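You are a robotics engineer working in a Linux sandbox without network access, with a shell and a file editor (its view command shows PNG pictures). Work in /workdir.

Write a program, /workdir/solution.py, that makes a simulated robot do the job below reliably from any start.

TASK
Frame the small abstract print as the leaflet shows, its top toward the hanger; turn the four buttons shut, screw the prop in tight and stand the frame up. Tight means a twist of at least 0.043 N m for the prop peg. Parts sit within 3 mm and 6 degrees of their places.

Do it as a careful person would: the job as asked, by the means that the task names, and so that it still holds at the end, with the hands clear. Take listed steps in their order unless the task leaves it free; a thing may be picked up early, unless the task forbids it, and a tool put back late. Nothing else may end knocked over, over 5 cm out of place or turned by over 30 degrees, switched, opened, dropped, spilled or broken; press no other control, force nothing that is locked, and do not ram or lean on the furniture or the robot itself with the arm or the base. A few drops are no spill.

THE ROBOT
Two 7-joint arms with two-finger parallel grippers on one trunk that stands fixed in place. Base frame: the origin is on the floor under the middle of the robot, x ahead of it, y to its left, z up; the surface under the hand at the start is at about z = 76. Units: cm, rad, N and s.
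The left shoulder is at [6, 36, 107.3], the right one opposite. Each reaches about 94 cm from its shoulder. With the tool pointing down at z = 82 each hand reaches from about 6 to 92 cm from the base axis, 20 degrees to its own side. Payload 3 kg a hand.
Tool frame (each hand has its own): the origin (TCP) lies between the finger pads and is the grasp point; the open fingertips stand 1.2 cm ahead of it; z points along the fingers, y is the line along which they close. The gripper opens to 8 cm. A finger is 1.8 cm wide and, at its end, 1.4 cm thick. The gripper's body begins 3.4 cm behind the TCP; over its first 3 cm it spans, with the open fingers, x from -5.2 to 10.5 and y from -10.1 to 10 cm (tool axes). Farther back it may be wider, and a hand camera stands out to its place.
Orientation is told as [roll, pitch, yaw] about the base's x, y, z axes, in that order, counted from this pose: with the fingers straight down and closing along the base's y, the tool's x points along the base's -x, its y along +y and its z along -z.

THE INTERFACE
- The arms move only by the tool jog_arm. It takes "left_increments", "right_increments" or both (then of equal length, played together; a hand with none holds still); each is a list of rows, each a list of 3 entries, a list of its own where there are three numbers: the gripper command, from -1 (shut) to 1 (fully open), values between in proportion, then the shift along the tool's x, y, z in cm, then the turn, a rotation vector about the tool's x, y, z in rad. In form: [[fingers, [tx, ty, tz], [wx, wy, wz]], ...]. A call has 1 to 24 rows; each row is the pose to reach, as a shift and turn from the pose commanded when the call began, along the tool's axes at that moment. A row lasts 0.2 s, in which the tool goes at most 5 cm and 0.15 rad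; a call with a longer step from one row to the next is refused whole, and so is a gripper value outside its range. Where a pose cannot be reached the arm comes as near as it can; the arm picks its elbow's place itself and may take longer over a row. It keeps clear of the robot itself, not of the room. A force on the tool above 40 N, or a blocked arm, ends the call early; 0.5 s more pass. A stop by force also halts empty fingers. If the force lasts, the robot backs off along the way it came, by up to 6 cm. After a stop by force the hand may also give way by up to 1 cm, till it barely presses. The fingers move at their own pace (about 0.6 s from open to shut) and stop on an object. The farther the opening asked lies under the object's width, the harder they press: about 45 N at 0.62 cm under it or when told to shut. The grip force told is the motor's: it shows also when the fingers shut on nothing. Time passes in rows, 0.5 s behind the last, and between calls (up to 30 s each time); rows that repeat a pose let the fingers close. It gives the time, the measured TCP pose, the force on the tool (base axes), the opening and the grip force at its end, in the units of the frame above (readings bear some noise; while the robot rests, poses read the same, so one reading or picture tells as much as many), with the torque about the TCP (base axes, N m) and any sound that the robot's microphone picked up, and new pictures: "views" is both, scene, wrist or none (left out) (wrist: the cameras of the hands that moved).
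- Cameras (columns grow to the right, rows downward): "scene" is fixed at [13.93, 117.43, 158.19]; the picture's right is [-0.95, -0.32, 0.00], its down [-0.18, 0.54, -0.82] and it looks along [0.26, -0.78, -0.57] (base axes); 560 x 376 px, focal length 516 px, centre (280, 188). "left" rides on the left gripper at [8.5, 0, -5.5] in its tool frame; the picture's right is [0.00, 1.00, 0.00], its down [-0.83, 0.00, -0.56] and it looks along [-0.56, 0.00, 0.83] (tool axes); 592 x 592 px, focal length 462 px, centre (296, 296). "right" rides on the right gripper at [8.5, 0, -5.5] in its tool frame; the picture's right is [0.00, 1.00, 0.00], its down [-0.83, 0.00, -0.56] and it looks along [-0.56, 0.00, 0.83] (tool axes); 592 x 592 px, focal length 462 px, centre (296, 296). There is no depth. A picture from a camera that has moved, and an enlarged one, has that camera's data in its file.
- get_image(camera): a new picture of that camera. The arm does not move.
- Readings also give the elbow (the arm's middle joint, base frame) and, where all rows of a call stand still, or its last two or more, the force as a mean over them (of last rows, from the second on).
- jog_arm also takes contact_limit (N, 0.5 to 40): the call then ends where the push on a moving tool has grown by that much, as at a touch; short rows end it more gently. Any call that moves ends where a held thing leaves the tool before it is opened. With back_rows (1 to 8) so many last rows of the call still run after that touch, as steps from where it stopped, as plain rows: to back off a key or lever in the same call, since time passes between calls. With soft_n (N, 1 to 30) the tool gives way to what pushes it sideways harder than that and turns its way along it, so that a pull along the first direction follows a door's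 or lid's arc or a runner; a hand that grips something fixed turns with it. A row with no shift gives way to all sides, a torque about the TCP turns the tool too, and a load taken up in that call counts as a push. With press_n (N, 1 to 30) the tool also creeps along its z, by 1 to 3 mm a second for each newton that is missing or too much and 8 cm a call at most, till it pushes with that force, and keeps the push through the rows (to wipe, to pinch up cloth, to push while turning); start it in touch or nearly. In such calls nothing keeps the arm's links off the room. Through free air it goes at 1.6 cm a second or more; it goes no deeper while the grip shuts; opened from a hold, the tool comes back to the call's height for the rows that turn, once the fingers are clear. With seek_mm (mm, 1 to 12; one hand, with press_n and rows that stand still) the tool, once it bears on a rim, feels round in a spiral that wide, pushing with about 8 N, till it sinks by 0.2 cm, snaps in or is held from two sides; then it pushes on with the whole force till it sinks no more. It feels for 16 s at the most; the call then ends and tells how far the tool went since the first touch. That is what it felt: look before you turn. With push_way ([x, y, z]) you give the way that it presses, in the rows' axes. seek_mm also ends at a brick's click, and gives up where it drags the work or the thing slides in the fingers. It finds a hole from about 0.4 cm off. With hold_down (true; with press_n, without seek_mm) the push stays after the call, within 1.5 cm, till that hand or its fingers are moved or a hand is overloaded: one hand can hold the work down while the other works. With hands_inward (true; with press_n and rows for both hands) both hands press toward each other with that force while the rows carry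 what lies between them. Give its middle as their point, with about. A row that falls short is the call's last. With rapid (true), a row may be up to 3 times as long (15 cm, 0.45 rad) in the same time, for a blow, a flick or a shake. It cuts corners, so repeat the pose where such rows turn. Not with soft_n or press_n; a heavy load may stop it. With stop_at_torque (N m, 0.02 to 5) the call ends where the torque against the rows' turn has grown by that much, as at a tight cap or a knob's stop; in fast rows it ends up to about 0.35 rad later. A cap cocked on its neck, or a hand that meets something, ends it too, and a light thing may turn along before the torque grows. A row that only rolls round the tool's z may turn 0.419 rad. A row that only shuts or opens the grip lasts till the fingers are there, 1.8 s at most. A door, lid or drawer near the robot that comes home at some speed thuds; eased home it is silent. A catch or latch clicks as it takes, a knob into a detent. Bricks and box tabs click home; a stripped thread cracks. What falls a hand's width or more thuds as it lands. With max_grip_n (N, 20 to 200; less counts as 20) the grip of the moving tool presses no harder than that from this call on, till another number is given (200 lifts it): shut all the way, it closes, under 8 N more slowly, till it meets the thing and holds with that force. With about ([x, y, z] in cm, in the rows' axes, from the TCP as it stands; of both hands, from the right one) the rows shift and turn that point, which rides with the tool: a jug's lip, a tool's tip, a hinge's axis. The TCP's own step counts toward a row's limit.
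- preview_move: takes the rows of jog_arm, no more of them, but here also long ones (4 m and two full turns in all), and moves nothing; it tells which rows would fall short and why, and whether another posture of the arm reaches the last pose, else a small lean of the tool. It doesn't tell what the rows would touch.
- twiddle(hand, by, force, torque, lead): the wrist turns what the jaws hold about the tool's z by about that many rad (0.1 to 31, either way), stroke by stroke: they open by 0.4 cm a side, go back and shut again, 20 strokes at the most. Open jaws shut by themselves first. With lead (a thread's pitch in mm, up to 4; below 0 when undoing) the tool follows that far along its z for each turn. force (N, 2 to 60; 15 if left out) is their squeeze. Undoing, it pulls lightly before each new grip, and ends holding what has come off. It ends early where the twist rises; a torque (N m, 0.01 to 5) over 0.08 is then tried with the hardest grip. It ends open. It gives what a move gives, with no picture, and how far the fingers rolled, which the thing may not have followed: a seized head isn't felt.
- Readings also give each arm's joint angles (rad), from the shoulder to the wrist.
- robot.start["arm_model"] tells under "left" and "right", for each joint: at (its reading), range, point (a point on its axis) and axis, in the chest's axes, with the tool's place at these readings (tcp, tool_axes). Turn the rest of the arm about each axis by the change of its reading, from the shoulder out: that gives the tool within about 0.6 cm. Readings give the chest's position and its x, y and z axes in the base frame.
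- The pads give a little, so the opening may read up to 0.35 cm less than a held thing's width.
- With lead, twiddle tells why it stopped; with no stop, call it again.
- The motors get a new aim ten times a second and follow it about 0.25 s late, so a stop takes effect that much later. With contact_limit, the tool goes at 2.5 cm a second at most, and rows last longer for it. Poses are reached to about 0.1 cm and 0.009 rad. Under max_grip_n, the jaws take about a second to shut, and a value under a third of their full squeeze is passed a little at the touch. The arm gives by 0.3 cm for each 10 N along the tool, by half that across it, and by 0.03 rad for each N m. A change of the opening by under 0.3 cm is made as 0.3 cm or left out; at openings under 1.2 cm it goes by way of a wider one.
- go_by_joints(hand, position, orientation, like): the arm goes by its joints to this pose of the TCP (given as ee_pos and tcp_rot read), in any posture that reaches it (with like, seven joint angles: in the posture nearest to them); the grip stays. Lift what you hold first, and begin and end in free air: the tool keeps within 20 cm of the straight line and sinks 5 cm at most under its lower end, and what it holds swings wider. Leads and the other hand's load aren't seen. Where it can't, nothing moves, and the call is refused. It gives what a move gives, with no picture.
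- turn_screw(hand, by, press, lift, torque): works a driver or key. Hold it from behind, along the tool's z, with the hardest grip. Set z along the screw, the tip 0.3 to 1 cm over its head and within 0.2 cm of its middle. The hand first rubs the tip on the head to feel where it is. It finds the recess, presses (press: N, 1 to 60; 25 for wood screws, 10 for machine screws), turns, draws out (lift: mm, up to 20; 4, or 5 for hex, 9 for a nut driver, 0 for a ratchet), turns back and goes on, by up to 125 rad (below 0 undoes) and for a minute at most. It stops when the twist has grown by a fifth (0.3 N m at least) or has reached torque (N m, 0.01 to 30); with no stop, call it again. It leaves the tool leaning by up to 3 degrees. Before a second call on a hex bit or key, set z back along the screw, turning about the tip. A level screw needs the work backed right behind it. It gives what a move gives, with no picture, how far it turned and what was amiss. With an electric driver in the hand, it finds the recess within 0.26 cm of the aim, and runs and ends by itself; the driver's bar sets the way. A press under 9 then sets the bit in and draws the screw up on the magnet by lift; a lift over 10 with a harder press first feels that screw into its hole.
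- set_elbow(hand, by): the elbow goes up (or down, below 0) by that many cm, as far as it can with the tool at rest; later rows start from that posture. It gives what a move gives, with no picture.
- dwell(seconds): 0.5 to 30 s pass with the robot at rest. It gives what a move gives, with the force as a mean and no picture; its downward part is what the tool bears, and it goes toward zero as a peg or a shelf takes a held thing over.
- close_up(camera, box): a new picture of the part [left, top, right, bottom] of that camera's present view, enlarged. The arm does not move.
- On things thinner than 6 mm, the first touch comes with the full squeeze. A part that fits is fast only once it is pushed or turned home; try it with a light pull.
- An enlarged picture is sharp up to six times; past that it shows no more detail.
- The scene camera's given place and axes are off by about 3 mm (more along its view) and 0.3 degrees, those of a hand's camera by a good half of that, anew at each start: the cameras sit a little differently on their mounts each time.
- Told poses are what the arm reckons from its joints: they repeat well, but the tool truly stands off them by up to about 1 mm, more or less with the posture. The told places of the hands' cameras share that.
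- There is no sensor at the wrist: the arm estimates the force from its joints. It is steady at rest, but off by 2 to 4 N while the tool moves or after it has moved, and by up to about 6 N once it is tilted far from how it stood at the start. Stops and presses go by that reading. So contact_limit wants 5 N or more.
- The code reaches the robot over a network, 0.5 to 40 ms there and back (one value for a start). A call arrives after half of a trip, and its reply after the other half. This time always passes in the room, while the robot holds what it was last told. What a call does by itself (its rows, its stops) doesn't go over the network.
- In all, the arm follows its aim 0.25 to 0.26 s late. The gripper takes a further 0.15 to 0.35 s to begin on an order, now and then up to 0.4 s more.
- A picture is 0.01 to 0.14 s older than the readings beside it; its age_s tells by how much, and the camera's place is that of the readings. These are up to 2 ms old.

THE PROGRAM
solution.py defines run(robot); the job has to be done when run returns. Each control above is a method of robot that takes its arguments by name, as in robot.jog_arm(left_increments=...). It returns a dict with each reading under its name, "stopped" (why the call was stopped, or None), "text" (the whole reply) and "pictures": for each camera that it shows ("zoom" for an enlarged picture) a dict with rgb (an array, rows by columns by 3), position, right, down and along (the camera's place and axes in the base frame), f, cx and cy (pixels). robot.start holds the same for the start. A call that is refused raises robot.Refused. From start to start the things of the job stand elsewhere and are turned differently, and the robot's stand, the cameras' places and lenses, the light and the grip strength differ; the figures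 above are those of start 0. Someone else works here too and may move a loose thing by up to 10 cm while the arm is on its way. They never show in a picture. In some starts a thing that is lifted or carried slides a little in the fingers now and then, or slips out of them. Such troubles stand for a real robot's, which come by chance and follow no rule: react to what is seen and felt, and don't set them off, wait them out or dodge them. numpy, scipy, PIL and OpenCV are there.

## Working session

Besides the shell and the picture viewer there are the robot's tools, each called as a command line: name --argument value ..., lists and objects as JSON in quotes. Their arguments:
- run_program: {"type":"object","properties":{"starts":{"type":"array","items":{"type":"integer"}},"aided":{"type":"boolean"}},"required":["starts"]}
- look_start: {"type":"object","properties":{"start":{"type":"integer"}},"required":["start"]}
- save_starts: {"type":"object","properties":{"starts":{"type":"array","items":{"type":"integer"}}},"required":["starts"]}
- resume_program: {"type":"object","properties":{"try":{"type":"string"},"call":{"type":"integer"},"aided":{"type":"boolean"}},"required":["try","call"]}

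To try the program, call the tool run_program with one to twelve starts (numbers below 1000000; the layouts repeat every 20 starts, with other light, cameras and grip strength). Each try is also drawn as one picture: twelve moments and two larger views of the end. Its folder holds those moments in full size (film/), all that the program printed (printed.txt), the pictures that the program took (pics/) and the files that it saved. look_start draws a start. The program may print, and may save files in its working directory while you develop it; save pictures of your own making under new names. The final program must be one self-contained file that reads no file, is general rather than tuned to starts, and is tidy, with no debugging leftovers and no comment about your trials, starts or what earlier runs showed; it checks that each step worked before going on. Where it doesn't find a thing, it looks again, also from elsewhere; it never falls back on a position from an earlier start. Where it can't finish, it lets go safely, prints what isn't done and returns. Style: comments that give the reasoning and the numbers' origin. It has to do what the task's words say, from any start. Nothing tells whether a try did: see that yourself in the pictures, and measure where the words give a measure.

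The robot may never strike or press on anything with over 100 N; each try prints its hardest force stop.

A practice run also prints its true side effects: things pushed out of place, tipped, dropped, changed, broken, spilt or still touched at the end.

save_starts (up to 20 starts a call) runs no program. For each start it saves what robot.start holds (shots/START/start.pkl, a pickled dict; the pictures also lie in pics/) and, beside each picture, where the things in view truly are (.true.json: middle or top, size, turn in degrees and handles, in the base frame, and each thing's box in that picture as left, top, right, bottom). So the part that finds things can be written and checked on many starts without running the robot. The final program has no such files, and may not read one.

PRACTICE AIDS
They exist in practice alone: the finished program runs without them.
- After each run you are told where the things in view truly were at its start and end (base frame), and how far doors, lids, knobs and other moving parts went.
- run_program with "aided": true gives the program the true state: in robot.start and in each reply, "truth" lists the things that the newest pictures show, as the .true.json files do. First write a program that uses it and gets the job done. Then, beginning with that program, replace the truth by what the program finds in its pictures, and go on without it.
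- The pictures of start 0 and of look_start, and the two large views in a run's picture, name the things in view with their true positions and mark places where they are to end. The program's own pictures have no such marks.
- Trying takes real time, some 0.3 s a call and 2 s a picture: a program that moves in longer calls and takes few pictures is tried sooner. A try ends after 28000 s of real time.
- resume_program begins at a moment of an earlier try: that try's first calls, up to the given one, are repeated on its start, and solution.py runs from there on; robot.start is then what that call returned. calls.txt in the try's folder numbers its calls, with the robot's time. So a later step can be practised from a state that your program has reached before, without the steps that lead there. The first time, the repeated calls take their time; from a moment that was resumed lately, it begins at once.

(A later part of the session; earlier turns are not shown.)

```bash
cd /workdir; sed -n 1,520p src/c_steps.py
```

```text
# ---------------------------------------------------------------- handling
# Pane and print are wider than the jaws open, so they are pinched by their faces at the edge that overhangs the
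# rails. The gripper's body reaches 10 cm to the side, 3.4 cm behind the TCP. With the TCP 3.2 cm over the table,
# the fingers have to point down by 54 degrees for the body to clear it; any steeper, the pinch slips more easily.
PINCH_PITCH = deg(56)
BITE = 1.15           # so much of the 1.75 cm pad gets under a plate before the finger meets the board
DRAWN = 0.7           # the plate is first drawn out so far over the board's end; at this pitch, half of that adds to the bite
BODY_CORNER = np.array([0, PLATE[1] + 9.5, 0])   # where the body then comes lowest, from the plate's middle
BODY_ROOM = 3.2       # it is 2 cm to either side there, and the rest is margin
LEVER_TILT = deg(42)  # a plate is levered up so far on its rails' ends; its low edge is then just over the board
DEEP_BITE = 3.5       # of the 4.6 cm from the fingertips to the gripper's body
CARRY_TILT = deg(47)  # the flattest tilt at which the body then clears the boards while a plate's low edge is in the frame
HANDOVER = deg(40)    # the frame's roll at which the body of a hand on its raised rail is well clear of the table
STANDING = deg(108)   # the frame's pitch 1 degree before the peg, 3.3 cm from its bottom edge, meets the table
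NEAREST = 37          # x at which a hand with a plate still passes in front of its own shoulder
REACH = 78            # from the shoulder, with the fingers pointing down at the table and the arm not yet stretched
SEARCH = 12           # somebody may have moved a thing by up to 10 cm


def under_edge(edge, inward, pitch, opening, overlap, camera):
    """The tool pose, pitched down toward `inward`, whose lower pad bears on `edge` at `overlap` from its tip.

    Of the two such poses, it is the one with the hand's camera toward `camera`.
    """
    z = inward * math.cos(pitch) - Z * math.sin(pitch)
    x = np.cross(Z, inward)
    x *= np.sign(x @ camera)
    up = inward * math.sin(pitch) + Z * math.cos(pitch)
    return Pose(edge + up * opening / 2 + z * (overlap - TIP), np.array([x, np.cross(z, x), z]).T)


def slant_gap(slant, overlap):
    """The opening at which one pad is on a plate's edge and the other's tip on its face."""
    return overlap * math.tan(slant) + THICK / math.cos(slant)


def from_above(hand, plate, y, depth):
    """The tool pose with the fingertips `depth` under the plate's face, at y on its cross line.

    The elbow does not fold enough for a wrist under 32 cm from the shoulder, so for a nearer plate the hand
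    leans out by up to 15 degrees, which dips the tips' corners by 2 mm, and goes up to 1.5 cm farther along
    the plate. Any farther, a finger would come down on a button when the plate is laid in.
    """
    near = np.interp(hand.span(plate([0, y, 0])), [26, 34], [1, 0])
    return plate * Pose([1.5 * near, y, TIP - depth + 0.2 * near], turn(Y, deg(15) * near) @ DOWN)


def entering(frame, seat, tilt, gap, height):
    """A plate with its left side raised by tilt, its low edge `gap` from the rebate's right wall and `height` over seat."""
    return frame * Pose([0, gap - REBATE[1], seat + height], turn(X, tilt)) * Pose([0, PLATE[1], THICK])


def raised(foot, pitch, roll):
    """The frame with its bottom left corner on the table at foot, its right side raised by roll and its top by pitch."""
    heel = Z * FRAME_DEPTH * max(-math.cos(pitch), 0)    # past upright it stands on its back edge
    return foot * Pose(heel, turn(Y, pitch) @ turn(X, -roll)) * Pose(-CORNER)


class Job:
    """The steps of the job. `held` is always a part's pose in the axes of the tool that holds it."""

    def __init__(self, robot):
        self.cell = Cell(robot)
        self.left, self.right = self.cell.left, self.cell.right
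        self.frame = None      # as last seen
        self.places = {}       # the plates on their rails, as last seen
        self.bench = None      # x and y of the free place between the two boards
        self.laid = 0          # plates in the frame

    @property
    def seat(self):
        """The height, from the frame's back, on which the next plate comes to lie."""
        return LEDGE + self.laid * THICK

    # ------------------------------------------------------------ the two hands
    def other(self, hand):
        return self.right if hand is self.left else self.left

    def hand_for(self, *points):
        """The hand that has all the points nearest to the middle of its reach, which runs from 26 cm to REACH."""
        return min((self.left, self.right), key=lambda hand: max(abs(hand.span(p) - (26 + REACH) / 2) for p in points))

    def home(self, hand):
        """High and out to the side, where the other hand does not meet it, and short of the tall things at the back."""
        return camera_pose([28, 50 * hand.side, TABLE + 48], [46, 50 * hand.side, TABLE])

    def unwind(self, hand):
        """Go back to the plain posture. The hand may swing 20 cm wide, so the left one first leaves the side where the lamp hangs."""
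        free = self.home(hand).shifted(Y * (-38 if hand is self.left else 14))
        hand.move(free)
        hand.swing(free, hand.plain)

    def park(self, hand):
        if not close(hand.aim, self.home(hand), 0.01, 0.01):
            self.unwind(hand)
            hand.move(self.home(hand))

    # ------------------------------------------------------------ looking
    def picture(self, hand):
        self.cell.rest()    # a picture is older than the camera's place that is told with it
        return View(self.cell.call("get_image", camera=hand.name)["pictures"][hand.name], hand.mount_error)

    def look(self, hand, eye, target, down=X):
        """A picture from eye. If the arm falls short of it, the picture from where it got to will serve."""
        hand.move(camera_pose(eye, target, down))
        return self.picture(hand)

    def look_down(self, hand, part, aside=(0, 0)):
        """A picture from 34 cm over the part, where a pixel is 0.7 mm, or from as near to there as the arm reaches well."""
        return self.look(hand, [np.clip(part.p[0] - 2 + aside[0], 28, 52), part.p[1] + aside[1], TABLE + 37], part.p)

    def find(self, hand, part, guess, reach=SEARCH):
        """Search for the part from 52 cm up, where the picture spans 70 cm, from one viewpoint after another."""
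        hand.asked = 8
        for dx, dy in ((0, 0), (-SEARCH, 0), (SEARCH, 0), (0, -SEARCH), (0, SEARCH)):
            target = guess.p + [dx, dy, 0]
            view = self.look(hand, [np.clip(target[0] - 20, 26, 45), target[1], TABLE + 52], target)
            pose, hits = fit_loosely(view, part.edges, search(view, part, guess, reach))
            if sound(hits) and hits.min() > 0.5:
                return flat(pose, guess.p[2])
        raise Trouble(f"the {part.name} is nowhere to be seen")

    def measure(self, hand, part, guess, look):
        """The part's exact pose in a picture that look(guess) takes; if it has gone from there, it is sought first."""
        for _ in range(3):
            view = look(guess)
            pose, hits = fit(view, part.edges, guess)
            if sound(hits):
                return pose, view
            if self.other(hand).asked > 0:    # an empty hand gets out of the picture
                self.park(self.other(hand))
            guess = self.find(hand, part, guess)
        raise Trouble(f"the {part.name} does not show clearly")

    def measure_plate(self, hand, part, aside=(0, 0)):
        self.places[part.name], _ = self.measure(hand, part, self.places[part.name], lambda at: self.look_down(hand, at, aside))
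        return self.places[part.name]

    def measure_frame(self, hand, look, part):
        frame, view = self.measure(hand, part, self.frame, look)
        # The outline is the same from both ends, so the end with the hanger is carried over.
        self.frame = frame if abs(wrap(frame.yaw - self.frame.yaw)) < math.pi / 2 else frame * in_plane(0, 0, math.pi)
        return view

    def inspect_frame(self, hand):
        return self.measure_frame(hand, lambda frame: self.look_down(hand, frame), THE_FULL_FRAME)

    def watch_frame(self, hand):
        """Measure the frame from 18 cm to the hand's own side, where it can stay while the other hand works."""
        def look(frame):
            aside = frame.R[:, 1] * hand.side
            eye = frame.p + aside * 18 + Z * 33
            return self.look(hand, [min(eye[0], 62), *eye[1:]], frame.p + Z * 4, aside)
        return self.measure_frame(hand, look, THE_FRAME if self.laid < 4 else THE_FULL_FRAME)

    def calibrate(self, hand):
        """Look at the frame from above and from three sides. The camera's error turns with the hand; the frame does not."""
        self.frame = self.find(hand, THE_FRAME, self.frame)
        views = [self.look_down(hand, self.frame)]
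        for yaw in (80, 0, -80)[::hand.side]:
            way = turn(Z, deg(yaw)) @ X
            views.append(self.look(hand, self.frame.p - way * 17 + Z * 31, self.frame.p, way))
        hand.mount_error, self.frame = fit_mount(views, self.frame)
        self.park(hand)

    def survey(self):
        """The frame lies between two boards: pane and mount on its left; print, backing and peg on its right."""
        self.park(self.right)
        self.park(self.left)
        # The first search covers all that both hands reach: 28 cm each way from the middle of it.
        self.frame = self.find(self.left, THE_FRAME, level(52, 10, TABLE + FRAME_DEPTH, 0), 28)
        self.park(self.left)
        # The nearer plate of each board is some 20 cm to the side of the frame, and the two boards are abreast.
        x, y = self.frame.p[:2]
        picture = self.find(self.right, THE_PRINT, level(x - 7, y - 21, ON_RAILS, 0), SEARCH + 2)
        self.park(self.right)
        mount = self.find(self.left, THE_MOUNT, level(picture.p[0], y + 19, ON_RAILS, 0))
        self.park(self.left)
        self.places = {THE_PANE.name: mount * in_plane(0, PAIR, 0), THE_MOUNT.name: mount,
                       THE_PRINT.name: picture, THE_BACKING.name: picture * in_plane(0, -PAIR, 0)}
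        self.bench = np.array([picture.p[0], (picture.p[1] + mount.p[1]) / 2])
        self.calibrate(self.right)
        self.calibrate(self.left)

    # ------------------------------------------------------------ the frame
    def place_frame(self):
        """Lay the frame between the boards, hanger toward the robot, far enough back to leave room to pinch the print."""
        hand, corner = self.left, self.places[THE_PRINT.name](BODY_CORNER)
        # Reach is short back there, so the last 1.2 cm of that room are made by drawing the print forward.
        goal = level(corner[0] + FRAME[0] + BODY_ROOM - 1.2, self.bench[1], TABLE + FRAME_DEPTH, 0)
        for _ in range(4):
            view = self.inspect_frame(hand)
            top, bottom = (view.coolness(self.frame, [end * (FRAME[0] + REBATE[0]) / 2, 0, 0], [0.25, 1.5]) for end in (-1, 1))
            if bottom < top:    # the hanger is brass
                self.frame = self.frame * in_plane(0, 0, math.pi)
            if close(self.frame, goal, 1.0, deg(4)):
                return
            self.move_frame(hand, goal)
        raise Trouble("the frame could not be laid in place")

    def move_frame(self, hand, goal):
        """Carry the frame by its near rail, 3 mm over the table. To turn round it has to rise over the boards' rails."""
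        end = min((-1, 1), key=lambda s: self.frame([s, 0, 0])[0])
        half_turn = end == 1
        rail = self.frame([end * (FRAME[0] + REBATE[0]) / 2, 0, self.seat + 0.2 + TIP])
        grip = tool_down(rail, wrap(self.frame.yaw, math.pi) + hand.side * math.pi / 2 * (1 if half_turn else -1))
        hand.asked = 3.0
        hand.go(grip.shifted(Z * 8), grip.shifted(Z * 2))
        if hand.take(grip, FRAME[0] - REBATE[0], 12):
            held, start = grip.inv() * self.frame, self.frame.shifted(Z * (4.5 if half_turn else 0.3))
            # A half turn goes clockwise, the way in which the wrist has room.
            angle = wrap(goal.yaw - self.frame.yaw + math.pi / 2 * half_turn) - math.pi / 2 * half_turn
            path = [start.turned(Z, angle * s, start.p).shifted((goal.p - self.frame.p) * s) * held.inv()
                    for s in np.linspace(0, 1, 31 if half_turn else 11)]
            if not (hand.move(path[0], step=1.5) or hand.follow(path)):
                hand.move(goal.shifted(Z * 0.4) * held.inv(), step=0.6)
                hand.move(goal.shifted(Z * 0.05) * held.inv(), step=0.08)    # slowly, so that it does not knock
            self.frame = flat(hand.pose * held, goal.p[2])
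        hand.jaws(3)
        hand.go(hand.aim.shifted(Z * 10))

    def pull_frame(self):
        """Draw the frame forward, with the fingertips behind its near rail, to where it will have room to stand."""
        x, y = self.bench
        # The right hand brings backing and peg, so it has to reach the boss. Under x = 35 the elbows fold too tightly.
        goal = max(min(x, self.right.farthest(y, REACH - 2) - BOSS), x - 7, 35)
        for _ in range(3):
            if self.frame.p[0] < goal + 1.5:
                return
            # The fingers, 1.8 cm wide, go down 4 mm clear of the rail.
            hook = tool_down(self.frame([0.9 + 0.4 - REBATE[0], 0, self.seat + TIP]), self.frame.yaw)
            way = X * (goal - self.frame.p[0])
            hand = self.hand_for(hook.p, hook.p + way)
            self.park(self.other(hand))
            hand.asked = 8
            hand.go(hook.shifted(Z * 8), hook.shifted(Z * 0.7))
            hand.land(hook.shifted(-Z * 0.1))
            hand.move(hand.aim.shifted(way - X * 0.4), step=1)
            hand.go(hand.aim.shifted(X * 0.2 + Z * 10))
            self.frame = self.frame.shifted(way)
            self.inspect_frame(hand)
        raise Trouble("the frame could not be drawn forward")

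    # ------------------------------------------------------------ taking a plate by its edge
    def draw(self, hand, plate, way):
        """Slide the plate over its rails with both fingertips on its face. Aimed 1.5 mm low, they press with 5 N."""
        touch = from_above(hand, plate, 0, 0.15)
        hand.asked = 6    # the tips then stay between the rails' ends
        if not (hand.move(touch.shifted(Z * 8), touch.shifted(Z * 0.8)) or hand.land(touch)):
            hand.move(touch.shifted(way), step=0.3)
        hand.go(hand.aim.shifted(Z * 8))

    def pinch_up(self, hand, plate, overlap, camera):
        """Close on the plate's left edge from aslant, one pad under it, and raise that edge till the pads lie flat."""
        inward = -plate.R[:, 1]
        edge = plate([0, PLATE[1], -THICK])
        up = inward * math.sin(PINCH_PITCH) + Z * math.cos(PINCH_PITCH)
        gap = slant_gap(PINCH_PITCH, overlap)
        # Of 7 mm to spare, 5.5 are under the plate: the upper tip has to land first, or the lower pad shoves the plate away.
< truncated lines 262-275 >
...E[1] + RAIL_END    # the plate tips about the rails' far ends

        def rolled(s):
            tilt, pitch = LEVER_TILT * s, PINCH_PITCH + (LEVER_TILT - PINCH_PITCH) * s
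            at = edge + radius * (Z * math.sin(tilt) + inward * (1 - math.cos(tilt)))
            return under_edge(at, inward, pitch, slant_gap(pitch - tilt, overlap), overlap, camera)
        if not hand.follow([rolled(s) for s in np.linspace(0, 1, 21)[1:]]):
            hand.move(hand.aim.shifted(Z * 5), step=1.5)
        return hand.holds(THICK)

    def deepen(self, hand, plate, bite, camera):
        """Stand the pinched plate on its rails and take it deeper, so that a slide does not lose it. Returns the new bite."""
        if hand.span(plate.p) < 34:    # too near to get over it with the fingers straight down, and its way is short
            return bite

        def holding(overlap):
            return under_edge(plate([0, 0, 2 * PLATE[1] - THICK]), -plate.R[:, 1], math.pi / 2, THICK, overlap, camera)
        hand.go(holding(bite).shifted(Z * 1.8))
        hand.move(holding(bite).shifted(-Z * 0.1), step=0.1, contact_limit=6)
        hand.jaws(0.8)
        hand.move(holding(DEEP_BITE), step=0.4, contact_limit=8)
        bite = DEEP_BITE - (hand.aim.p - holding(DEEP_BITE).p)[2]
        hand.jaws(0)
        hand.check_load()
        hand.go(hand.aim.shifted(Z * 5), step=1.5)
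        return bite

    def pick_by_edge(self, hand, part, aside, camera):
        """Pinch the plate at the middle of its left edge, once it has been drawn to where there is room. Returns the bite."""
        first = None
        for attempt in range(1, 17):
            self.unwind(hand)
            plate = self.measure_plate(hand, part, aside)
            if first is None or not close(plate, first, 5, deg(20)):    # farther than a failed pinch can shove it
                first = plate
            # The gripper's body has to clear the frame, and the lower finger the board's end.
            # Every fourth round the plate is tried where it lies.
            x, y, _ = self.frame.inv()(plate(BODY_CORNER))
            forward = np.clip(x + FRAME[0] + BODY_ROOM, 0, 3) if abs(y) < FRAME[1] + 8 else 0
            outward = DRAWN - first.inv()(plate.p)[1]
            bite = BITE + np.clip(DRAWN - outward, 0, DRAWN) / 2
            if attempt % 4 and (forward > 0.6 or not -0.4 < outward < 0.3):
                way = plate.R @ [-forward, outward, 0]
                self.draw(hand, plate, way)
                self.places[part.name] = plate.shifted(way)
            elif self.pinch_up(hand, plate, bite, camera):
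                return self.deepen(hand, plate, bite, camera)
            else:
                hand.jaws(3)
                hand.go(hand.aim.shifted(-hand.aim.R[:, 2] * 3))
                hand.go(tool_down(hand.aim.p + Z * 10, -math.pi / 2 * (camera @ X > 0)))
        raise Trouble(f"the {part.name} could not be picked up")

    def turn_over(self, hand):
        """Turn the hanging plate half round, keeping it over the table. It hangs 11 cm down, and the peg stands 9 cm high."""
        x, y = hand.aim.p[:2]
        hand.go(Pose([x, y, TABLE + 23], hand.aim.R), tool_down([x, y, TABLE + 26], -math.pi / 2))
        turned = tool_down([max(x, NEAREST + 3), self.frame.p[1] + 10, TABLE + 32], 0)
        hand.swing(turned, hand.plain)
        hand.go(turned)

    # ------------------------------------------------------------ putting a plate in
    def in_hand(self, hand, model, held, slide):
        """How the plate lies in the hand, as the other hand sees it. It may have slid by up to `slide` since it lay as `held`."""
        watcher = self.other(hand)
        for _ in range(3):
            view, found = self.picture(watcher), []
            hand.check_load()
            for reach in (0.25, 0.8, 2):    # the smaller the slide, the likelier
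                plate, hits = fit(view, model, hand.pose * held, reach, deg(5) * reach, PINCHED, held.inv().p)
                # The gripper hides up to half of a plate, and the pane shows only against the table.
                # A piece of an end and a long side place it.
                end, side = hits[:-2].max(), hits[-2:].max()
                if end >= 0.3 and side >= 0.5 and np.linalg.norm((plate * held.inv()).p - hand.pose.p) < slide:
                    found.append((hits.mean() - 0.1 * reach, hand.pose.inv() * plate))
            if found:
                return max(found, key=lambda candidate: candidate[0])[1], view
            watcher.move(watcher.aim.shifted([3, 2 * watcher.side, 0]))
        raise Trouble("the plate does not show in the hand")

    def line_up(self, hand, model, place, held):
        """Bring the plate to the place, within half of its 1 mm of play lengthwise and at its corners.

        The arm sticks on tiny moves, so it corrects by coming anew from above; and the plate may slide between
        the pads at any time, so each round ends with a look. The last rounds allow all of the play. Returns how
        the plate rides on the aim, or None if it has not come to its place or the frame has left its own.
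        """
        bias = in_plane(0, 0, 0)
        for slack in (1, 1, 1, 1, 1.5, 2):
            aim = place * bias * held.inv()
            hand.go(aim.shifted(Z * 1.5), aim, step=1)
            lag = place.inv() * hand.pose * held
            bias = in_plane(-0.6 * lag.p[0], 0, -0.6 * lag.yaw) * bias    # only part of the arm's lag repeats
            held, view = self.in_hand(hand, model, held, 1.5)
            miss = place.inv() * hand.pose * held
            along = max(abs(miss.p[0]), abs(miss(-Y * PLATE[1])[0]))    # shift and turn add up at the low edge, which goes in first
            if along < 0.045 * slack and abs(miss.yaw) < deg(0.35) * slack and np.linalg.norm(miss.p[1:]) < 0.25:
                return hand.aim.inv() * place * Pose([0, *miss.p[1:]]) if still_there(view, self.frame) else None
        return None

    def dip(self, hand, riding):
        """Lower the plate's low edge up to 7 mm under the rim. Returns +1 or -1 for the end at which it has caught, or 0.

        A corner that lands on the rim pushes back with 3 to 8 N, and the torque tells which one it is.
        """
        place = entering(self.frame, self.seat, CARRY_TILT, 0.45, max(-0.7 - self.seat, 0.1))
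        force, torque = hand.wrench()
        hand.go(place * riding.inv(), step=0.15)
        push, twist = np.subtract(hand.wrench(), (force, torque))
        return -np.sign(twist @ self.frame.R[:, 1]) * (push[2] > 2.5)

    def offer_up(self, hand, model, tilt, held, check=None):
        """Carry the tilted plate to the frame's rim, under the other hand's eye. Returns how it rides on the aim.

        Its low edge keeps 5 mm from the rebate's right wall, so that only its place lengthwise has to be exact.
        """
        start, onward = hand.aim, Pose([0, 0, 0])
        for attempt in range(5):
            self.watch_frame(self.other(hand))
            high = entering(self.frame, self.seat, tilt, 0.5, 6) * held.inv()
            between = Pose([max(start.p[0], NEAREST), high.p[1], max(high.p[2], start.p[2])], high.R)
            hand.go(between, high)
            held, view = self.in_hand(hand, model, held, 2.5)
            if check:
                check(view, hand.pose * held)
            place = entering(self.frame, self.seat, tilt, 0.45, 0.5 - self.seat) * onward
            riding = still_there(view, self.frame) and self.line_up(hand, model, place, held)
            if riding:
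                riding = riding * onward.inv()
                # A steep plate that catches may shove the frame away. Others, and a stubborn one, are rubbed in afterwards.
                caught = tilt == CARRY_TILT and attempt < 3 and self.dip(hand, riding)
                if not caught:
                    return riding
                onward = onward.shifted(-X * 0.1 * caught)    # by the play
            hand.go(high, between, start)
        raise Trouble("the plate could not be lined up with the frame")

    def lay_in(self, hand, model, overlap, check=None):
        """Set the pinched plate's low edge in the rebate, let it down on the lower finger, and draw that out."""
        seat, tilted = self.seat, Pose([0, 0, 0], turn(X, CARRY_TILT))
        held = under_edge(tilted([0, PLATE[1], -THICK]), -Y, CARRY_TILT, THICK, overlap, -X).inv() * tilted
        held = self.offer_up(hand, model, CARRY_TILT, held, check)
        hand.move(*[entering(self.frame, seat, CARRY_TILT, gap, 0.1) * held.inv() for gap in (0.45, 0.2)], step=0.3)
        hand.jaws(1.5)
        inward = -self.frame.R[:, 1]
        along, overlap = self.frame.inv()(hand.aim.p)[0], TIP - held([0, PLATE[1], -THICK])[2]

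        def lowered(tilt, pitch, opening, overlap):
            edge = entering(self.frame, seat, tilt, THICK * math.sin(tilt), 0)([along, PLATE[1], -THICK])
            return under_edge(edge, inward, pitch, opening, overlap, -X)
        # The hand steepens, to keep its body off the table, and opens, to keep the upper finger off the plate. The steep
        # pad also urges the plate against the far wall. It ends with the 1.35 cm thick finger 2.5 mm over the frame.
        end_pitch, end_overlap = deg(70), 0.7
        end_tilt = math.asin((0.25 + 1.35 * math.cos(end_pitch) + end_overlap * math.sin(end_pitch) - seat) / (2 * PLATE[1]))
        stages = np.linspace([CARRY_TILT - deg(3), CARRY_TILT, 1.5, overlap], [end_tilt, end_pitch, 9.5, end_overlap], 17)[1:]
        stages[:, 2] = np.minimum(stages[:, 2], 5.5)
        hand.follow([lowered(*stage) for stage in stages], stages[:, 2])
        hand.move(hand.aim.shifted(-inward * 1.0), step=0.15)
        hand.go(hand.aim.shifted(Z * 4))

    def feel(self, hand, x, deepest):
        """How far over its seat the top plate lies at x, felt with the open fingertips near its two sides."""
        seat = self.seat
        touch = tool_down(self.frame([x, 0, seat + TIP]), self.frame.yaw)
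        hand.asked = 7.6    # the tips then come down on the mount's border, not in its window
        across = Pose([*hand.aim.p[:2], touch.p[2] + 2.5 - seat], hand.aim.R)
        hand.go(across, touch.shifted(Z * (2.5 - seat)), touch.shifted(Z * (1.8 - seat)))    # clear of a plate on the buttons
        # It goes down in steps of 3 mm, from 5 mm over the frame's back in steps of 1 mm, and near the seat of half that.
        heights = np.r_[np.arange(1.5, 0.55, -0.3) - seat, np.arange(0.5 - seat, 0.2, -0.1), np.arange(0.2, deepest - 0.01, -0.05)]
        hand.follow([touch.shifted(Z * z) for z in heights], contact_limit=6)
        return hand.pose.p[2] - touch.p[2]

    def sweep_rails(self, hand):
        """Push whatever sticks out over the long rails back to the rim.

        Pushed by its edge, a plate slides on the frame; dragged by its face, it would take the frame along.
        """
        hand.jaws(0)
        # These places keep the fingers 5 mm clear of the open buttons, whose tabs all point anticlockwise.
        for x, side in ((x, side) for x in (0, 7.6, -3) for side in (1, -1)):
            # The shut fingers reach 1.4 cm to each side. They pass 1.5 mm over the rail, halfway up a plate's edge.
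            start, end = (tool_down(self.frame([side * x, side * (REBATE[1] + 1.4 + out), TIP + 0.15]), self.frame.yaw) for out in (2, 0))
            over_board = any(all(abs(place.inv()(start.p)[:2]) < PLATE + 2) for place in self.places.values())
            if 28 < hand.span(start.p) < REACH + 4 and not over_board:
                hand.go(start.shifted(Z * 4), start.shifted(Z * 1.8))
                if not hand.move(start, step=0.3, contact_limit=6):
                    hand.move(end, step=0.3)
                hand.go(hand.aim.shifted(Z * 4))
        self.inspect_frame(hand)

    def settle(self, hand, part, fallen):
        """Check that the plate lies flat on its seat, and work it in if it does not. Returns whether it is on the frame at all."""
        self.laid += 1
        for attempt in range(6):
            if fallen or attempt > 1:
                self.sweep_rails(hand)
            ends = min(4.5, hand.farthest(self.frame.p[1], REACH) - self.frame.p[0]), -4.5    # short of the boss
            # 1 mm past the seat, the tips press the pane with 3 N. Only a fallen plate may be missing, and is sought deeper.
            bottom, top = (self.feel(hand, x, -THICK if fallen else -0.1) for x in ends)
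            height = max(bottom, top)
            # One that has caught on the rim is 3 mm or more high; the heights are felt to 1 mm.
            if height > 0.18 and height + self.seat < THICK + 0.2:    # any higher, it is on a button
                # It is rubbed toward the wall at which it went in, 1 cm away from its higher end, and to and fro.
                # Aimed 2 mm low, the tips press with 7 N, and they do not follow the plate when it sinks in.
                away = math.copysign(1, top - bottom)
                rub = (0, 0), (0, -0.6), (away, -0.6), (away, 0.3), (away, -0.2)
                hand.move(*[hand.pose.shifted(self.frame.R @ [dx, dy, -0.2]) for dx, dy in rub], step=0.15)
            hand.go(hand.aim.shifted(Z * 10))
            if fallen and height < -0.2:
                self.laid -= 1
                return False
            if height <= 0.18:
                return True
            fallen = False    # it has been felt, so it is there
            # The frame may also have shifted, so that a finger has felt its rail.
            self.park(self.other(hand))
            self.inspect_frame(hand)
        raise Trouble(f"the {part.name} does not lie flat in the frame")

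    def put(self, hand, part, bring):
        """Bring the plate into the frame. If it slips out, it is sought on the frame, if that was near, and on its rails."""
        for _ in range(3):
            try:
                bring(hand)
                fallen = False
            except Lost:
                fallen = np.linalg.norm(hand.pose.p - self.frame.p) < 18    # the hand offers a plate up from 15 cm away at most
                self.let_go()
                if not fallen:
                    continue
                self.inspect_frame(hand)
            if self.settle(hand, part, fallen):
                return
        raise Trouble(f"the {part.name} keeps slipping out of the hand")

    # ------------------------------------------------------------ the four plates
    def bring_pane(self, hand):
        # It is looked at from the front right, which keeps the hand away from the tall things behind it.
        self.lay_in(hand, cool_edges, self.pick_by_edge(hand, THE_PANE, (-12, -12), -X))

    def bring_mount(self, hand):
        """The mount is held across its border, one finger through the window, and lightly, since it is card."""
        seat, tilt = self.seat, deg(12)
        border = PLATE[1] - WINDOW[1]
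        self.unwind(hand)
        for _ in range(3):
```

```bash
cd /workdir; sed -n 260,278p src/c_steps.py; echo ......; sed -n 515,820p src/c_steps.py
```

```text
        gap = slant_gap(PINCH_PITCH, overlap)
        # Of 7 mm to spare, 5.5 are under the plate: the upper tip has to land first, or the lower pad shoves the plate away.
        hand.asked = gap + 0.7
        start = under_edge(edge - up * 0.55, inward, PINCH_PITCH, hand.asked, overlap, camera)
        back = -start.R[:, 2]
        if camera @ X > 0:
            # The wrist has the room to turn half round only clockwise, and to turn back only with joint 5 near zero.
            hand.go(tool_down(start.p + Z * 18, -math.pi / 2))
            hand.swing(start.shifted(back * 3 + Z * 8), [-0.2, 0.7, 0.9, 2.6, 0, -0.1, -2.6])
        hand.go(start.shifted(back * 3 + Z * 8), start.shifted(back * 3))
        if hand.follow([start.shifted(back * d) for d in (2, 1.2, 0.6, 0.2, 0)], contact_limit=12):
            return False
        hand.jaws(0, max_grip_n=HARD)
        if hand.read("opening") < gap / 2:
            return False
        radius = PLATE[1] + RAIL_END    # the plate tips about the rails' far ends

        def rolled(s):
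            tilt, pitch = LEVER_TILT * s, PINCH_PITCH + (LEVER_TILT - PINCH_PITCH) * s
......
    def bring_mount(self, hand):
        """The mount is held across its border, one finger through the window, and lightly, since it is card."""
        seat, tilt = self.seat, deg(12)
        border = PLATE[1] - WINDOW[1]
        self.unwind(hand)
        for _ in range(3):
            mount = self.measure_plate(hand, THE_MOUNT)
            grip = from_above(hand, mount, PLATE[1] - border / 2, 1.5)    # high on the pads, so that it has room to slide
            hand.asked = 3.2
            hand.go(grip.shifted(Z * 8), grip.shifted(Z * 2.4))
            hand.take(grip, border, 8, LIGHT)
            hand.move(grip.shifted(Z * 6), step=1.5)
            if hand.holds(border):
                break
        else:
            raise Trouble("the window mount could not be picked up")
        held = self.offer_up(hand, mount_edges, tilt, grip.inv() * mount)
        # The low edge goes in and up to the wall; then the held one comes down till the outer finger is 2 mm over the frame.
        tips = -held.inv()(Z * TIP)[2] - THICK
        low = math.asin((tips + 0.2 - seat) / (2 * PLATE[1]))
        stages = (tilt, 0.4, 0.1), (tilt, 0.05, 0.1), (low, 0, 0.05)
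        hand.move(*[entering(self.frame, seat, *stage) * held.inv() for stage in stages], step=0.25)
        hand.jaws(3.2)
        hand.go(hand.aim.shifted(Z * 3))

    def bring_print(self, hand):
        """The print lies face up with its top away from the robot: a half roll brings it face down, top to the hanger."""
        self.park(self.right)
        bite = self.pick_by_edge(hand, THE_PRINT, (0, 8), X)
        self.turn_over(hand)
        self.lay_in(hand, plain_edges, bite, check_arrow)

    def bring_backing(self, hand):
        """The backing is held by its boss, so it can be laid right down."""
        seat, tilt = self.seat, deg(5)
        self.park(self.left)
        self.watch_frame(hand)
        self.pull_frame()
        self.park(self.left)
        for _ in range(3):
            backing = self.measure_plate(hand, THE_BACKING)
            grip = tool_down(backing([BOSS, 0, TIP + 0.1]), backing.yaw)
            hand.asked = 4
            hand.go(grip.shifted(Z * 9), grip.shifted(Z * 1.5))
            hand.take(grip, 2 * BOSS_RADIUS, 8)
            hand.move(grip.shifted(Z * 5), step=1.5)
            if hand.holds(2 * BOSS_RADIUS):
                break
        else:
            raise Trouble("the backing could not be picked up")
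        held = self.offer_up(hand, backing_edges, tilt, grip.inv() * backing)
        # The low edge goes in, nudges the wall to be sure of it, backs off, and the plate is pressed flat.
        stages = (tilt, 0.4, 0), (tilt, -0.05, 0), (tilt, 0.05, 0), (0, 0.05, -0.1)
        hand.move(*[entering(self.frame, seat, *stage) * held.inv() for stage in stages], step=0.2)
        hand.jaws(4)
        hand.go(hand.aim.shifted(Z * 3))

    # ------------------------------------------------------------ the buttons
    def turn_buttons(self):
        """A quarter turn brings a button from along its rail to square across it. Each is checked against the frame's heading."""
        buttons = [np.array([*BUTTON * [end, side], 0]) for side in (-1, 1) for end in (1, -1)]
        hand = self.hand_for(*self.frame(buttons))
        self.park(self.right)
        self.park(self.left)
        self.inspect_frame(hand)
        for button in buttons:
            angle = 0.0
            for _ in range(3):
                heading = self.turn_button(hand, button, angle)
                self.inspect_frame(hand)
                angle = angle if heading is None else wrap(heading - self.frame.yaw)
                if angle > deg(90 - 3):    # half of the task's tolerance
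                    break
            else:
                raise Trouble("a button could not be turned shut")
        self.park(hand)

    def turn_button(self, hand, button, angle):
        """Turn the button by its tab from angle to square across the rail. Returns the tab's heading, if it was held."""
        pivot, yaw = self.frame(button), self.frame.yaw + angle
        back = -math.pi if hand is self.left else 0    # the left wrist has little room anticlockwise
        # The tips stay 5.5 mm over the frame, above the button's flat foot.
        grip = tool_down(pivot - turn(Z, yaw) @ X * TAB * np.sign(button[1]) + Z * (0.55 + TIP), yaw + back)
        between = tool_down(grip.p + Z * 12, yaw + back / 2)
        hand.asked = 2.0
        hand.go(between, grip.shifted(Z * 4), grip.shifted(Z * 1.2))
        heading = None
        if hand.take(grip, THICK, 10):
            # The button is stiff enough to swing the frame, so the frame is pressed on the table through it. The arm
            # gives 3 mm for 10 N; most of the push is made that way first, so that press_n does not overshoot.
            pushed = grip.shifted(-Z * 0.4)
            hand.move(pushed, step=0.2)
            # The pads and the wrist give by 2 degrees.
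            hand.follow([pushed] * 3 + [pushed.turned(Z, a, pivot) for a in np.linspace(0, deg(92) - angle, 14)], press_n=18)
            hand.aim = hand.pose
            heading = Pose(pivot, hand.pose.R @ DOWN).yaw - back
        # The push is taken back before the fingers open.
        hand.follow([hand.aim.shifted(Z * 0.7)] * 4, [hand.asked] * 3 + [2.0])
        hand.go(hand.aim.shifted(Z * 4), between)
        return heading

    # ------------------------------------------------------------ the peg
    def pick_peg(self, hand):
        """Take the peg by its top. The jaws centre it one way, so the camera looks along that way, to see the other."""
        foot = np.array([*self.places[THE_BACKING.name](PEG_PLACE)[:2], PEG_FOOT])
        hand.asked = 8
        # Close looks to take it alternate with wide ones to find it again.
        for reach, distance in ((3, 1), (SEARCH, 2), (3, 1), (SEARCH, 2.5), (3, 1)):
            view = self.look(hand, foot + [0, -11 * distance, PEG_LENGTH + 14 * distance], foot + Z * 5, Y)
            peg, share = find_peg(view, foot, reach)
            if share < 0.8:
                continue
            foot[:2] = peg.p[:2]
            if distance > 1:
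                continue
            grip = Pose(peg(Z * (PEG_LENGTH - 1)), turn(Y, math.asin(peg.R[0, 2])) @ DOWN)
            up = -grip.R[:, 2]
            hand.asked = 4
            hand.go(grip.shifted(up * 6), grip.shifted(up * 2.5))
            hand.take(grip, 2 * PEG_RADIUS, 8)
            hand.follow([grip.shifted(up * d) for d in (0.25, 0.5, 0.75, 1, 2, 3, 4, 5, 6, 7)])    # slowly, lest it bind
            if hand.holds(2 * PEG_RADIUS):
                return Pose(Z * (PEG_LENGTH - 1), DOWN)
            hand.asked = 8
        raise Trouble("the peg could not be picked up")

    def peg_miss(self, held):
        """The way from the peg's tip to the hole. Each camera sees both, and gives the part of it across its view."""
        boss, rows, sizes = Pose(self.frame([BOSS, 0, BOSS_TOP])), [], []
        for hand in (self.left, self.right):
            view = self.picture(hand)
            hole, rim = fit(view, boss_edges, boss, 0.6, 0, ROUND)
            peg, shank = fit(view, shank_edges, self.right.pose * held, 0.6, 0, GRIPPED)
            if rim.mean() < 0.5 or shank.mean() < 0.5:
                return None
            rows.append(unit(np.cross(Z, view.camera.p - hole.p))[:2])
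            sizes.append(rows[-1] @ (hole.p - peg.p)[:2])
        return np.r_[np.linalg.solve(rows, sizes), 0]

    def over_backing(self, x, height, held):
        """The tool pose with the peg's tip over x. Turned by 15 degrees, the gripper does not hide it from the left camera."""
        return Pose(self.frame([x, 0, BOSS_TOP + height]), turn(Z, -deg(15))) * held.inv()

    def enter_peg(self, hand, held):
        """Line the peg up 1.2 cm over the boss and set it in the hole's mouth. Returns whether it is there."""
        self.watch_frame(self.left)
        over = self.over_backing(BOSS, 1.2, held)
        hand.go(Pose([*over.p[:2], hand.aim.p[2]], over.R))
        # The mouth guides the tip in from 1.5 mm off; the first rounds ask for better than that.
        for allowed in np.linspace(0.06, 0.15, 8):
            hand.go(over.shifted(Z * 1.5), over, step=1)
            miss = self.peg_miss(held)
            if miss is None:
                return False
            if np.linalg.norm(miss) < allowed:
                hand.go(over.shifted(-Z * 1.0), step=0.3)
                hand.press()
                miss = self.peg_miss(held)
                # In the hole's mouth the tip stands 2 mm under the boss's top.
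                sunk = self.frame.inv()((hand.pose * held).p)[2] < BOSS_TOP - 0.08
                return sunk and (miss is None or np.linalg.norm(miss) < 0.25)
            over = over.shifted(miss * 0.8)
        return False

    def gauge_peg(self, hand, held):
        """The peg may have slid in the fingers, so its tip is touched on the backing, 3 cm from the hole. Returns `held` anew."""
        touch = self.over_backing(BOSS - 3, -BOSS_HEIGHT, held)
        hand.go(hand.aim.shifted(Z * 2), touch.shifted(Z * 4), touch.shifted(Z * 2))
        hand.move(touch, step=0.1, contact_limit=6)
        hand.press()
        return held.shifted(Z * (hand.pose.p - touch.p)[2])

    def screw_in_peg(self):
        hand = self.right
        held = self.pick_peg(hand)
        clear = hand.aim
        for _ in range(5):
            if self.enter_peg(hand, held):
                break
            held = self.gauge_peg(hand, held)
            hand.go(Pose([*hand.aim.p[:2], clear.p[2]], hand.aim.R), clear)
        else:
            raise Trouble("the peg did not find its hole")
        # The thread has a pitch of 1 mm and about four turns. 0.065 N m is half as much again as is asked.
        # It counts as tight when a fresh grip meets that twist within half a radian.
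        for _ in range(5):
            reply = self.cell.call("twiddle", hand=hand.name, by=16, force=20, torque=0.065, lead=1.0)
            hand.aim, hand.asked = hand.pose, hand.read("opening")
            if reply["stopped"] and reply["fingers rolled"] < 0.5:
                break
        else:
            raise Trouble("the peg did not come tight")
        hand.jaws(4)
        hand.go(hand.aim.shifted(Z * 8), step=2)
        self.park(hand)

    # ------------------------------------------------------------ standing the frame up
    def tip_up(self):
        """Roll the frame onto its left rail by the peg, till the right hand can take the other rail by its faces.

        Sideways, because the pads then lie square to the load and nothing twists the peg. Returns the frame's
        pose and the right hand's grip on it, or None with the frame laid down again.
        """
        left, right = self.left, self.right
        self.watch_frame(left)
        self.park(left)
        foot = level(*self.frame(CORNER)[:2], TABLE, self.frame.yaw)
        on_peg = Pose([BOSS, 0, PEG_TOP - 2.6], DOWN)    # as low as it goes with the peg's top clear of the gripper's body
        grip = self.frame * on_peg
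        left.asked = 4
        left.go(grip.shifted(Z * 12), grip.shifted(Z * 4))
        if left.take(grip, 2 * PEG_RADIUS, 8):
            # Aimed 1 mm low, the left rail keeps to the table all along.
            arc = [raised(foot.shifted(-Z * 0.1 * s), 0, HANDOVER * s) * on_peg for s in np.linspace(0, 1, 17)]
            taken = not left.follow(arc[1:]) and self.take_rail(foot, on_peg)
            if taken:
                return taken
            self.park(right)
            left.follow(arc[::-1])
        left.jaws(4)
        left.go(left.aim.shifted(Z * 12))
        return None

    def take_rail(self, foot, on_peg):
        """Held 2 cm from its top right corner, the frame has its weight right between the hand and its foot."""
        right = self.right
        on_rail = Pose([2 - FRAME[0], 0.6 - FRAME[1], -FRAME_DEPTH / 2], np.array([-X, Z, Y]).T)    # pads on the rail alone
        grip = raised(foot, 0, HANDOVER) * on_rail
        back = -grip.R[:, 2]
        right.asked = 8
        right.go(grip.shifted(back * 10 + Z * 8 + X * max(NEAREST + 3 - grip.p[0], 0)), grip.shifted(back * 7))
        # The peg gives a little between the pads, so the frame lags behind the hand; the picture tells by how much.
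        lags = [Pose(on_peg.p, turn(X, lag)) * Pose(-on_peg.p) for lag in np.radians(np.arange(-3, 10, 0.5))]
        tilted, share = best_supported(self.picture(right), flank_edges, [self.left.pose * on_peg.inv() * lag for lag in lags])
        if share < 0.3:    # the fingers hide part of the rail, but not that much
            return None
        grip = tilted * on_rail
        right.go(grip.shifted(back * 3))
        if right.take(grip, FRAME_DEPTH, 10):
            return tilted, on_rail
        right.jaws(8)
        right.go(grip.shifted(back * 7))
        return None

    def set_upright(self, tilted, on_rail):
        """Swing the frame up on its bottom left corner till it leans on the peg. Returns whether it is seen to stand."""
        left, right = self.left, self.right
        left.jaws(4)
        left.go(left.aim.shifted(-left.aim.R[:, 2] * 5))
        left.move(left.aim.shifted([-4, 6, 12]), self.home(left))
        x, y = tilted(CORNER)[:2]
        roll = math.acos(tilted.R[2, 2])
        # The peg has to end short of the leaflet, and the wrist, 7 cm beyond the foot and 36 to its right, within reach.
        end = min(x, self.bench[0] + 10, right.farthest(y - 36, REACH - 5) - 7)
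        # The roll is gone by the time that the frame is 60 degrees up, and the foot then travels 2 mm over the table.
        path = [raised(level(x + (end - x) * s, y, TABLE + 0.2 * s, tilted.yaw * (1 - s)), STANDING * s, roll * max(1 - 1.8 * s, 0))
                for s in np.linspace(0, 1, 37)]
        right.follow([frame * on_rail for frame in path])
        right.move(right.aim.shifted(-Z * 0.2), step=0.1)
        right.follow([right.aim] * 3, [2.6, 3.2, 8])    # slowly at first, so that it sinks back on the peg
        right.go(right.aim.shifted(-right.aim.R[:, 2] * 8), step=1.5)
        stands = [raised(level(end + d, y, TABLE, 0), STANDING + deg(1), 0) for d in np.arange(-1.5, 1.6, 0.15)]
        share = best_supported(self.picture(right), flank_edges, stands)[1]
        right.go(right.aim.shifted(Z * 10 - Y * 5))
        self.park(right)
        return share > 0.3

    def stand_up(self):
        for _ in range(4):
            taken = self.tip_up()
            if taken and self.set_upright(*taken):
                return
        raise Trouble("the frame could not be stood up")

    def let_go(self):
        """Set down whatever a hand holds, right where it is, and take the hands away."""
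        for hand in (self.right, self.left):
            hand.aim = hand.pose
            if hand.loaded:
                hand.move(hand.aim.shifted(Z * (TABLE + 2 - hand.aim.p[2])), step=0.25, contact_limit=5)
                hand.jaws(hand.read("opening") + 1.5)
            hand.move(hand.aim.shifted(Z * max(TABLE + 30 - hand.aim.p[2], 0)), step=2)
            self.park(hand)


def run(robot):
    job = Job(robot)
    steps = [("finding the parts", job.survey), ("laying the frame ready", job.place_frame),
             ("the pane", lambda: job.put(job.left, THE_PANE, job.bring_pane)),
             ("the window mount", lambda: job.put(job.left, THE_MOUNT, job.bring_mount)),
             ("the print", lambda: job.put(job.left, THE_PRINT, job.bring_print)),
             ("the backing", lambda: job.put(job.right, THE_BACKING, job.bring_backing)),
             ("the buttons", job.turn_buttons), ("the peg", job.screw_in_peg), ("standing the frame up", job.stand_up)]
    slips = 0
    while steps:
        try:
            steps[0][1]()
            steps.pop(0)
        except (Trouble, robot.Refused, ValueError) as trouble:    # a fit to a senseless picture raises ValueError
            job.let_go()
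            slips += 1
            # After a slip the step begins anew, by looking for its part.
            if not isinstance(trouble, Lost) or slips > 3:
                print(f"Stopped: {trouble}. Not done: {', '.join(name for name, _ in steps)}.")
                return
    print("The print is framed and the frame stands.")
```

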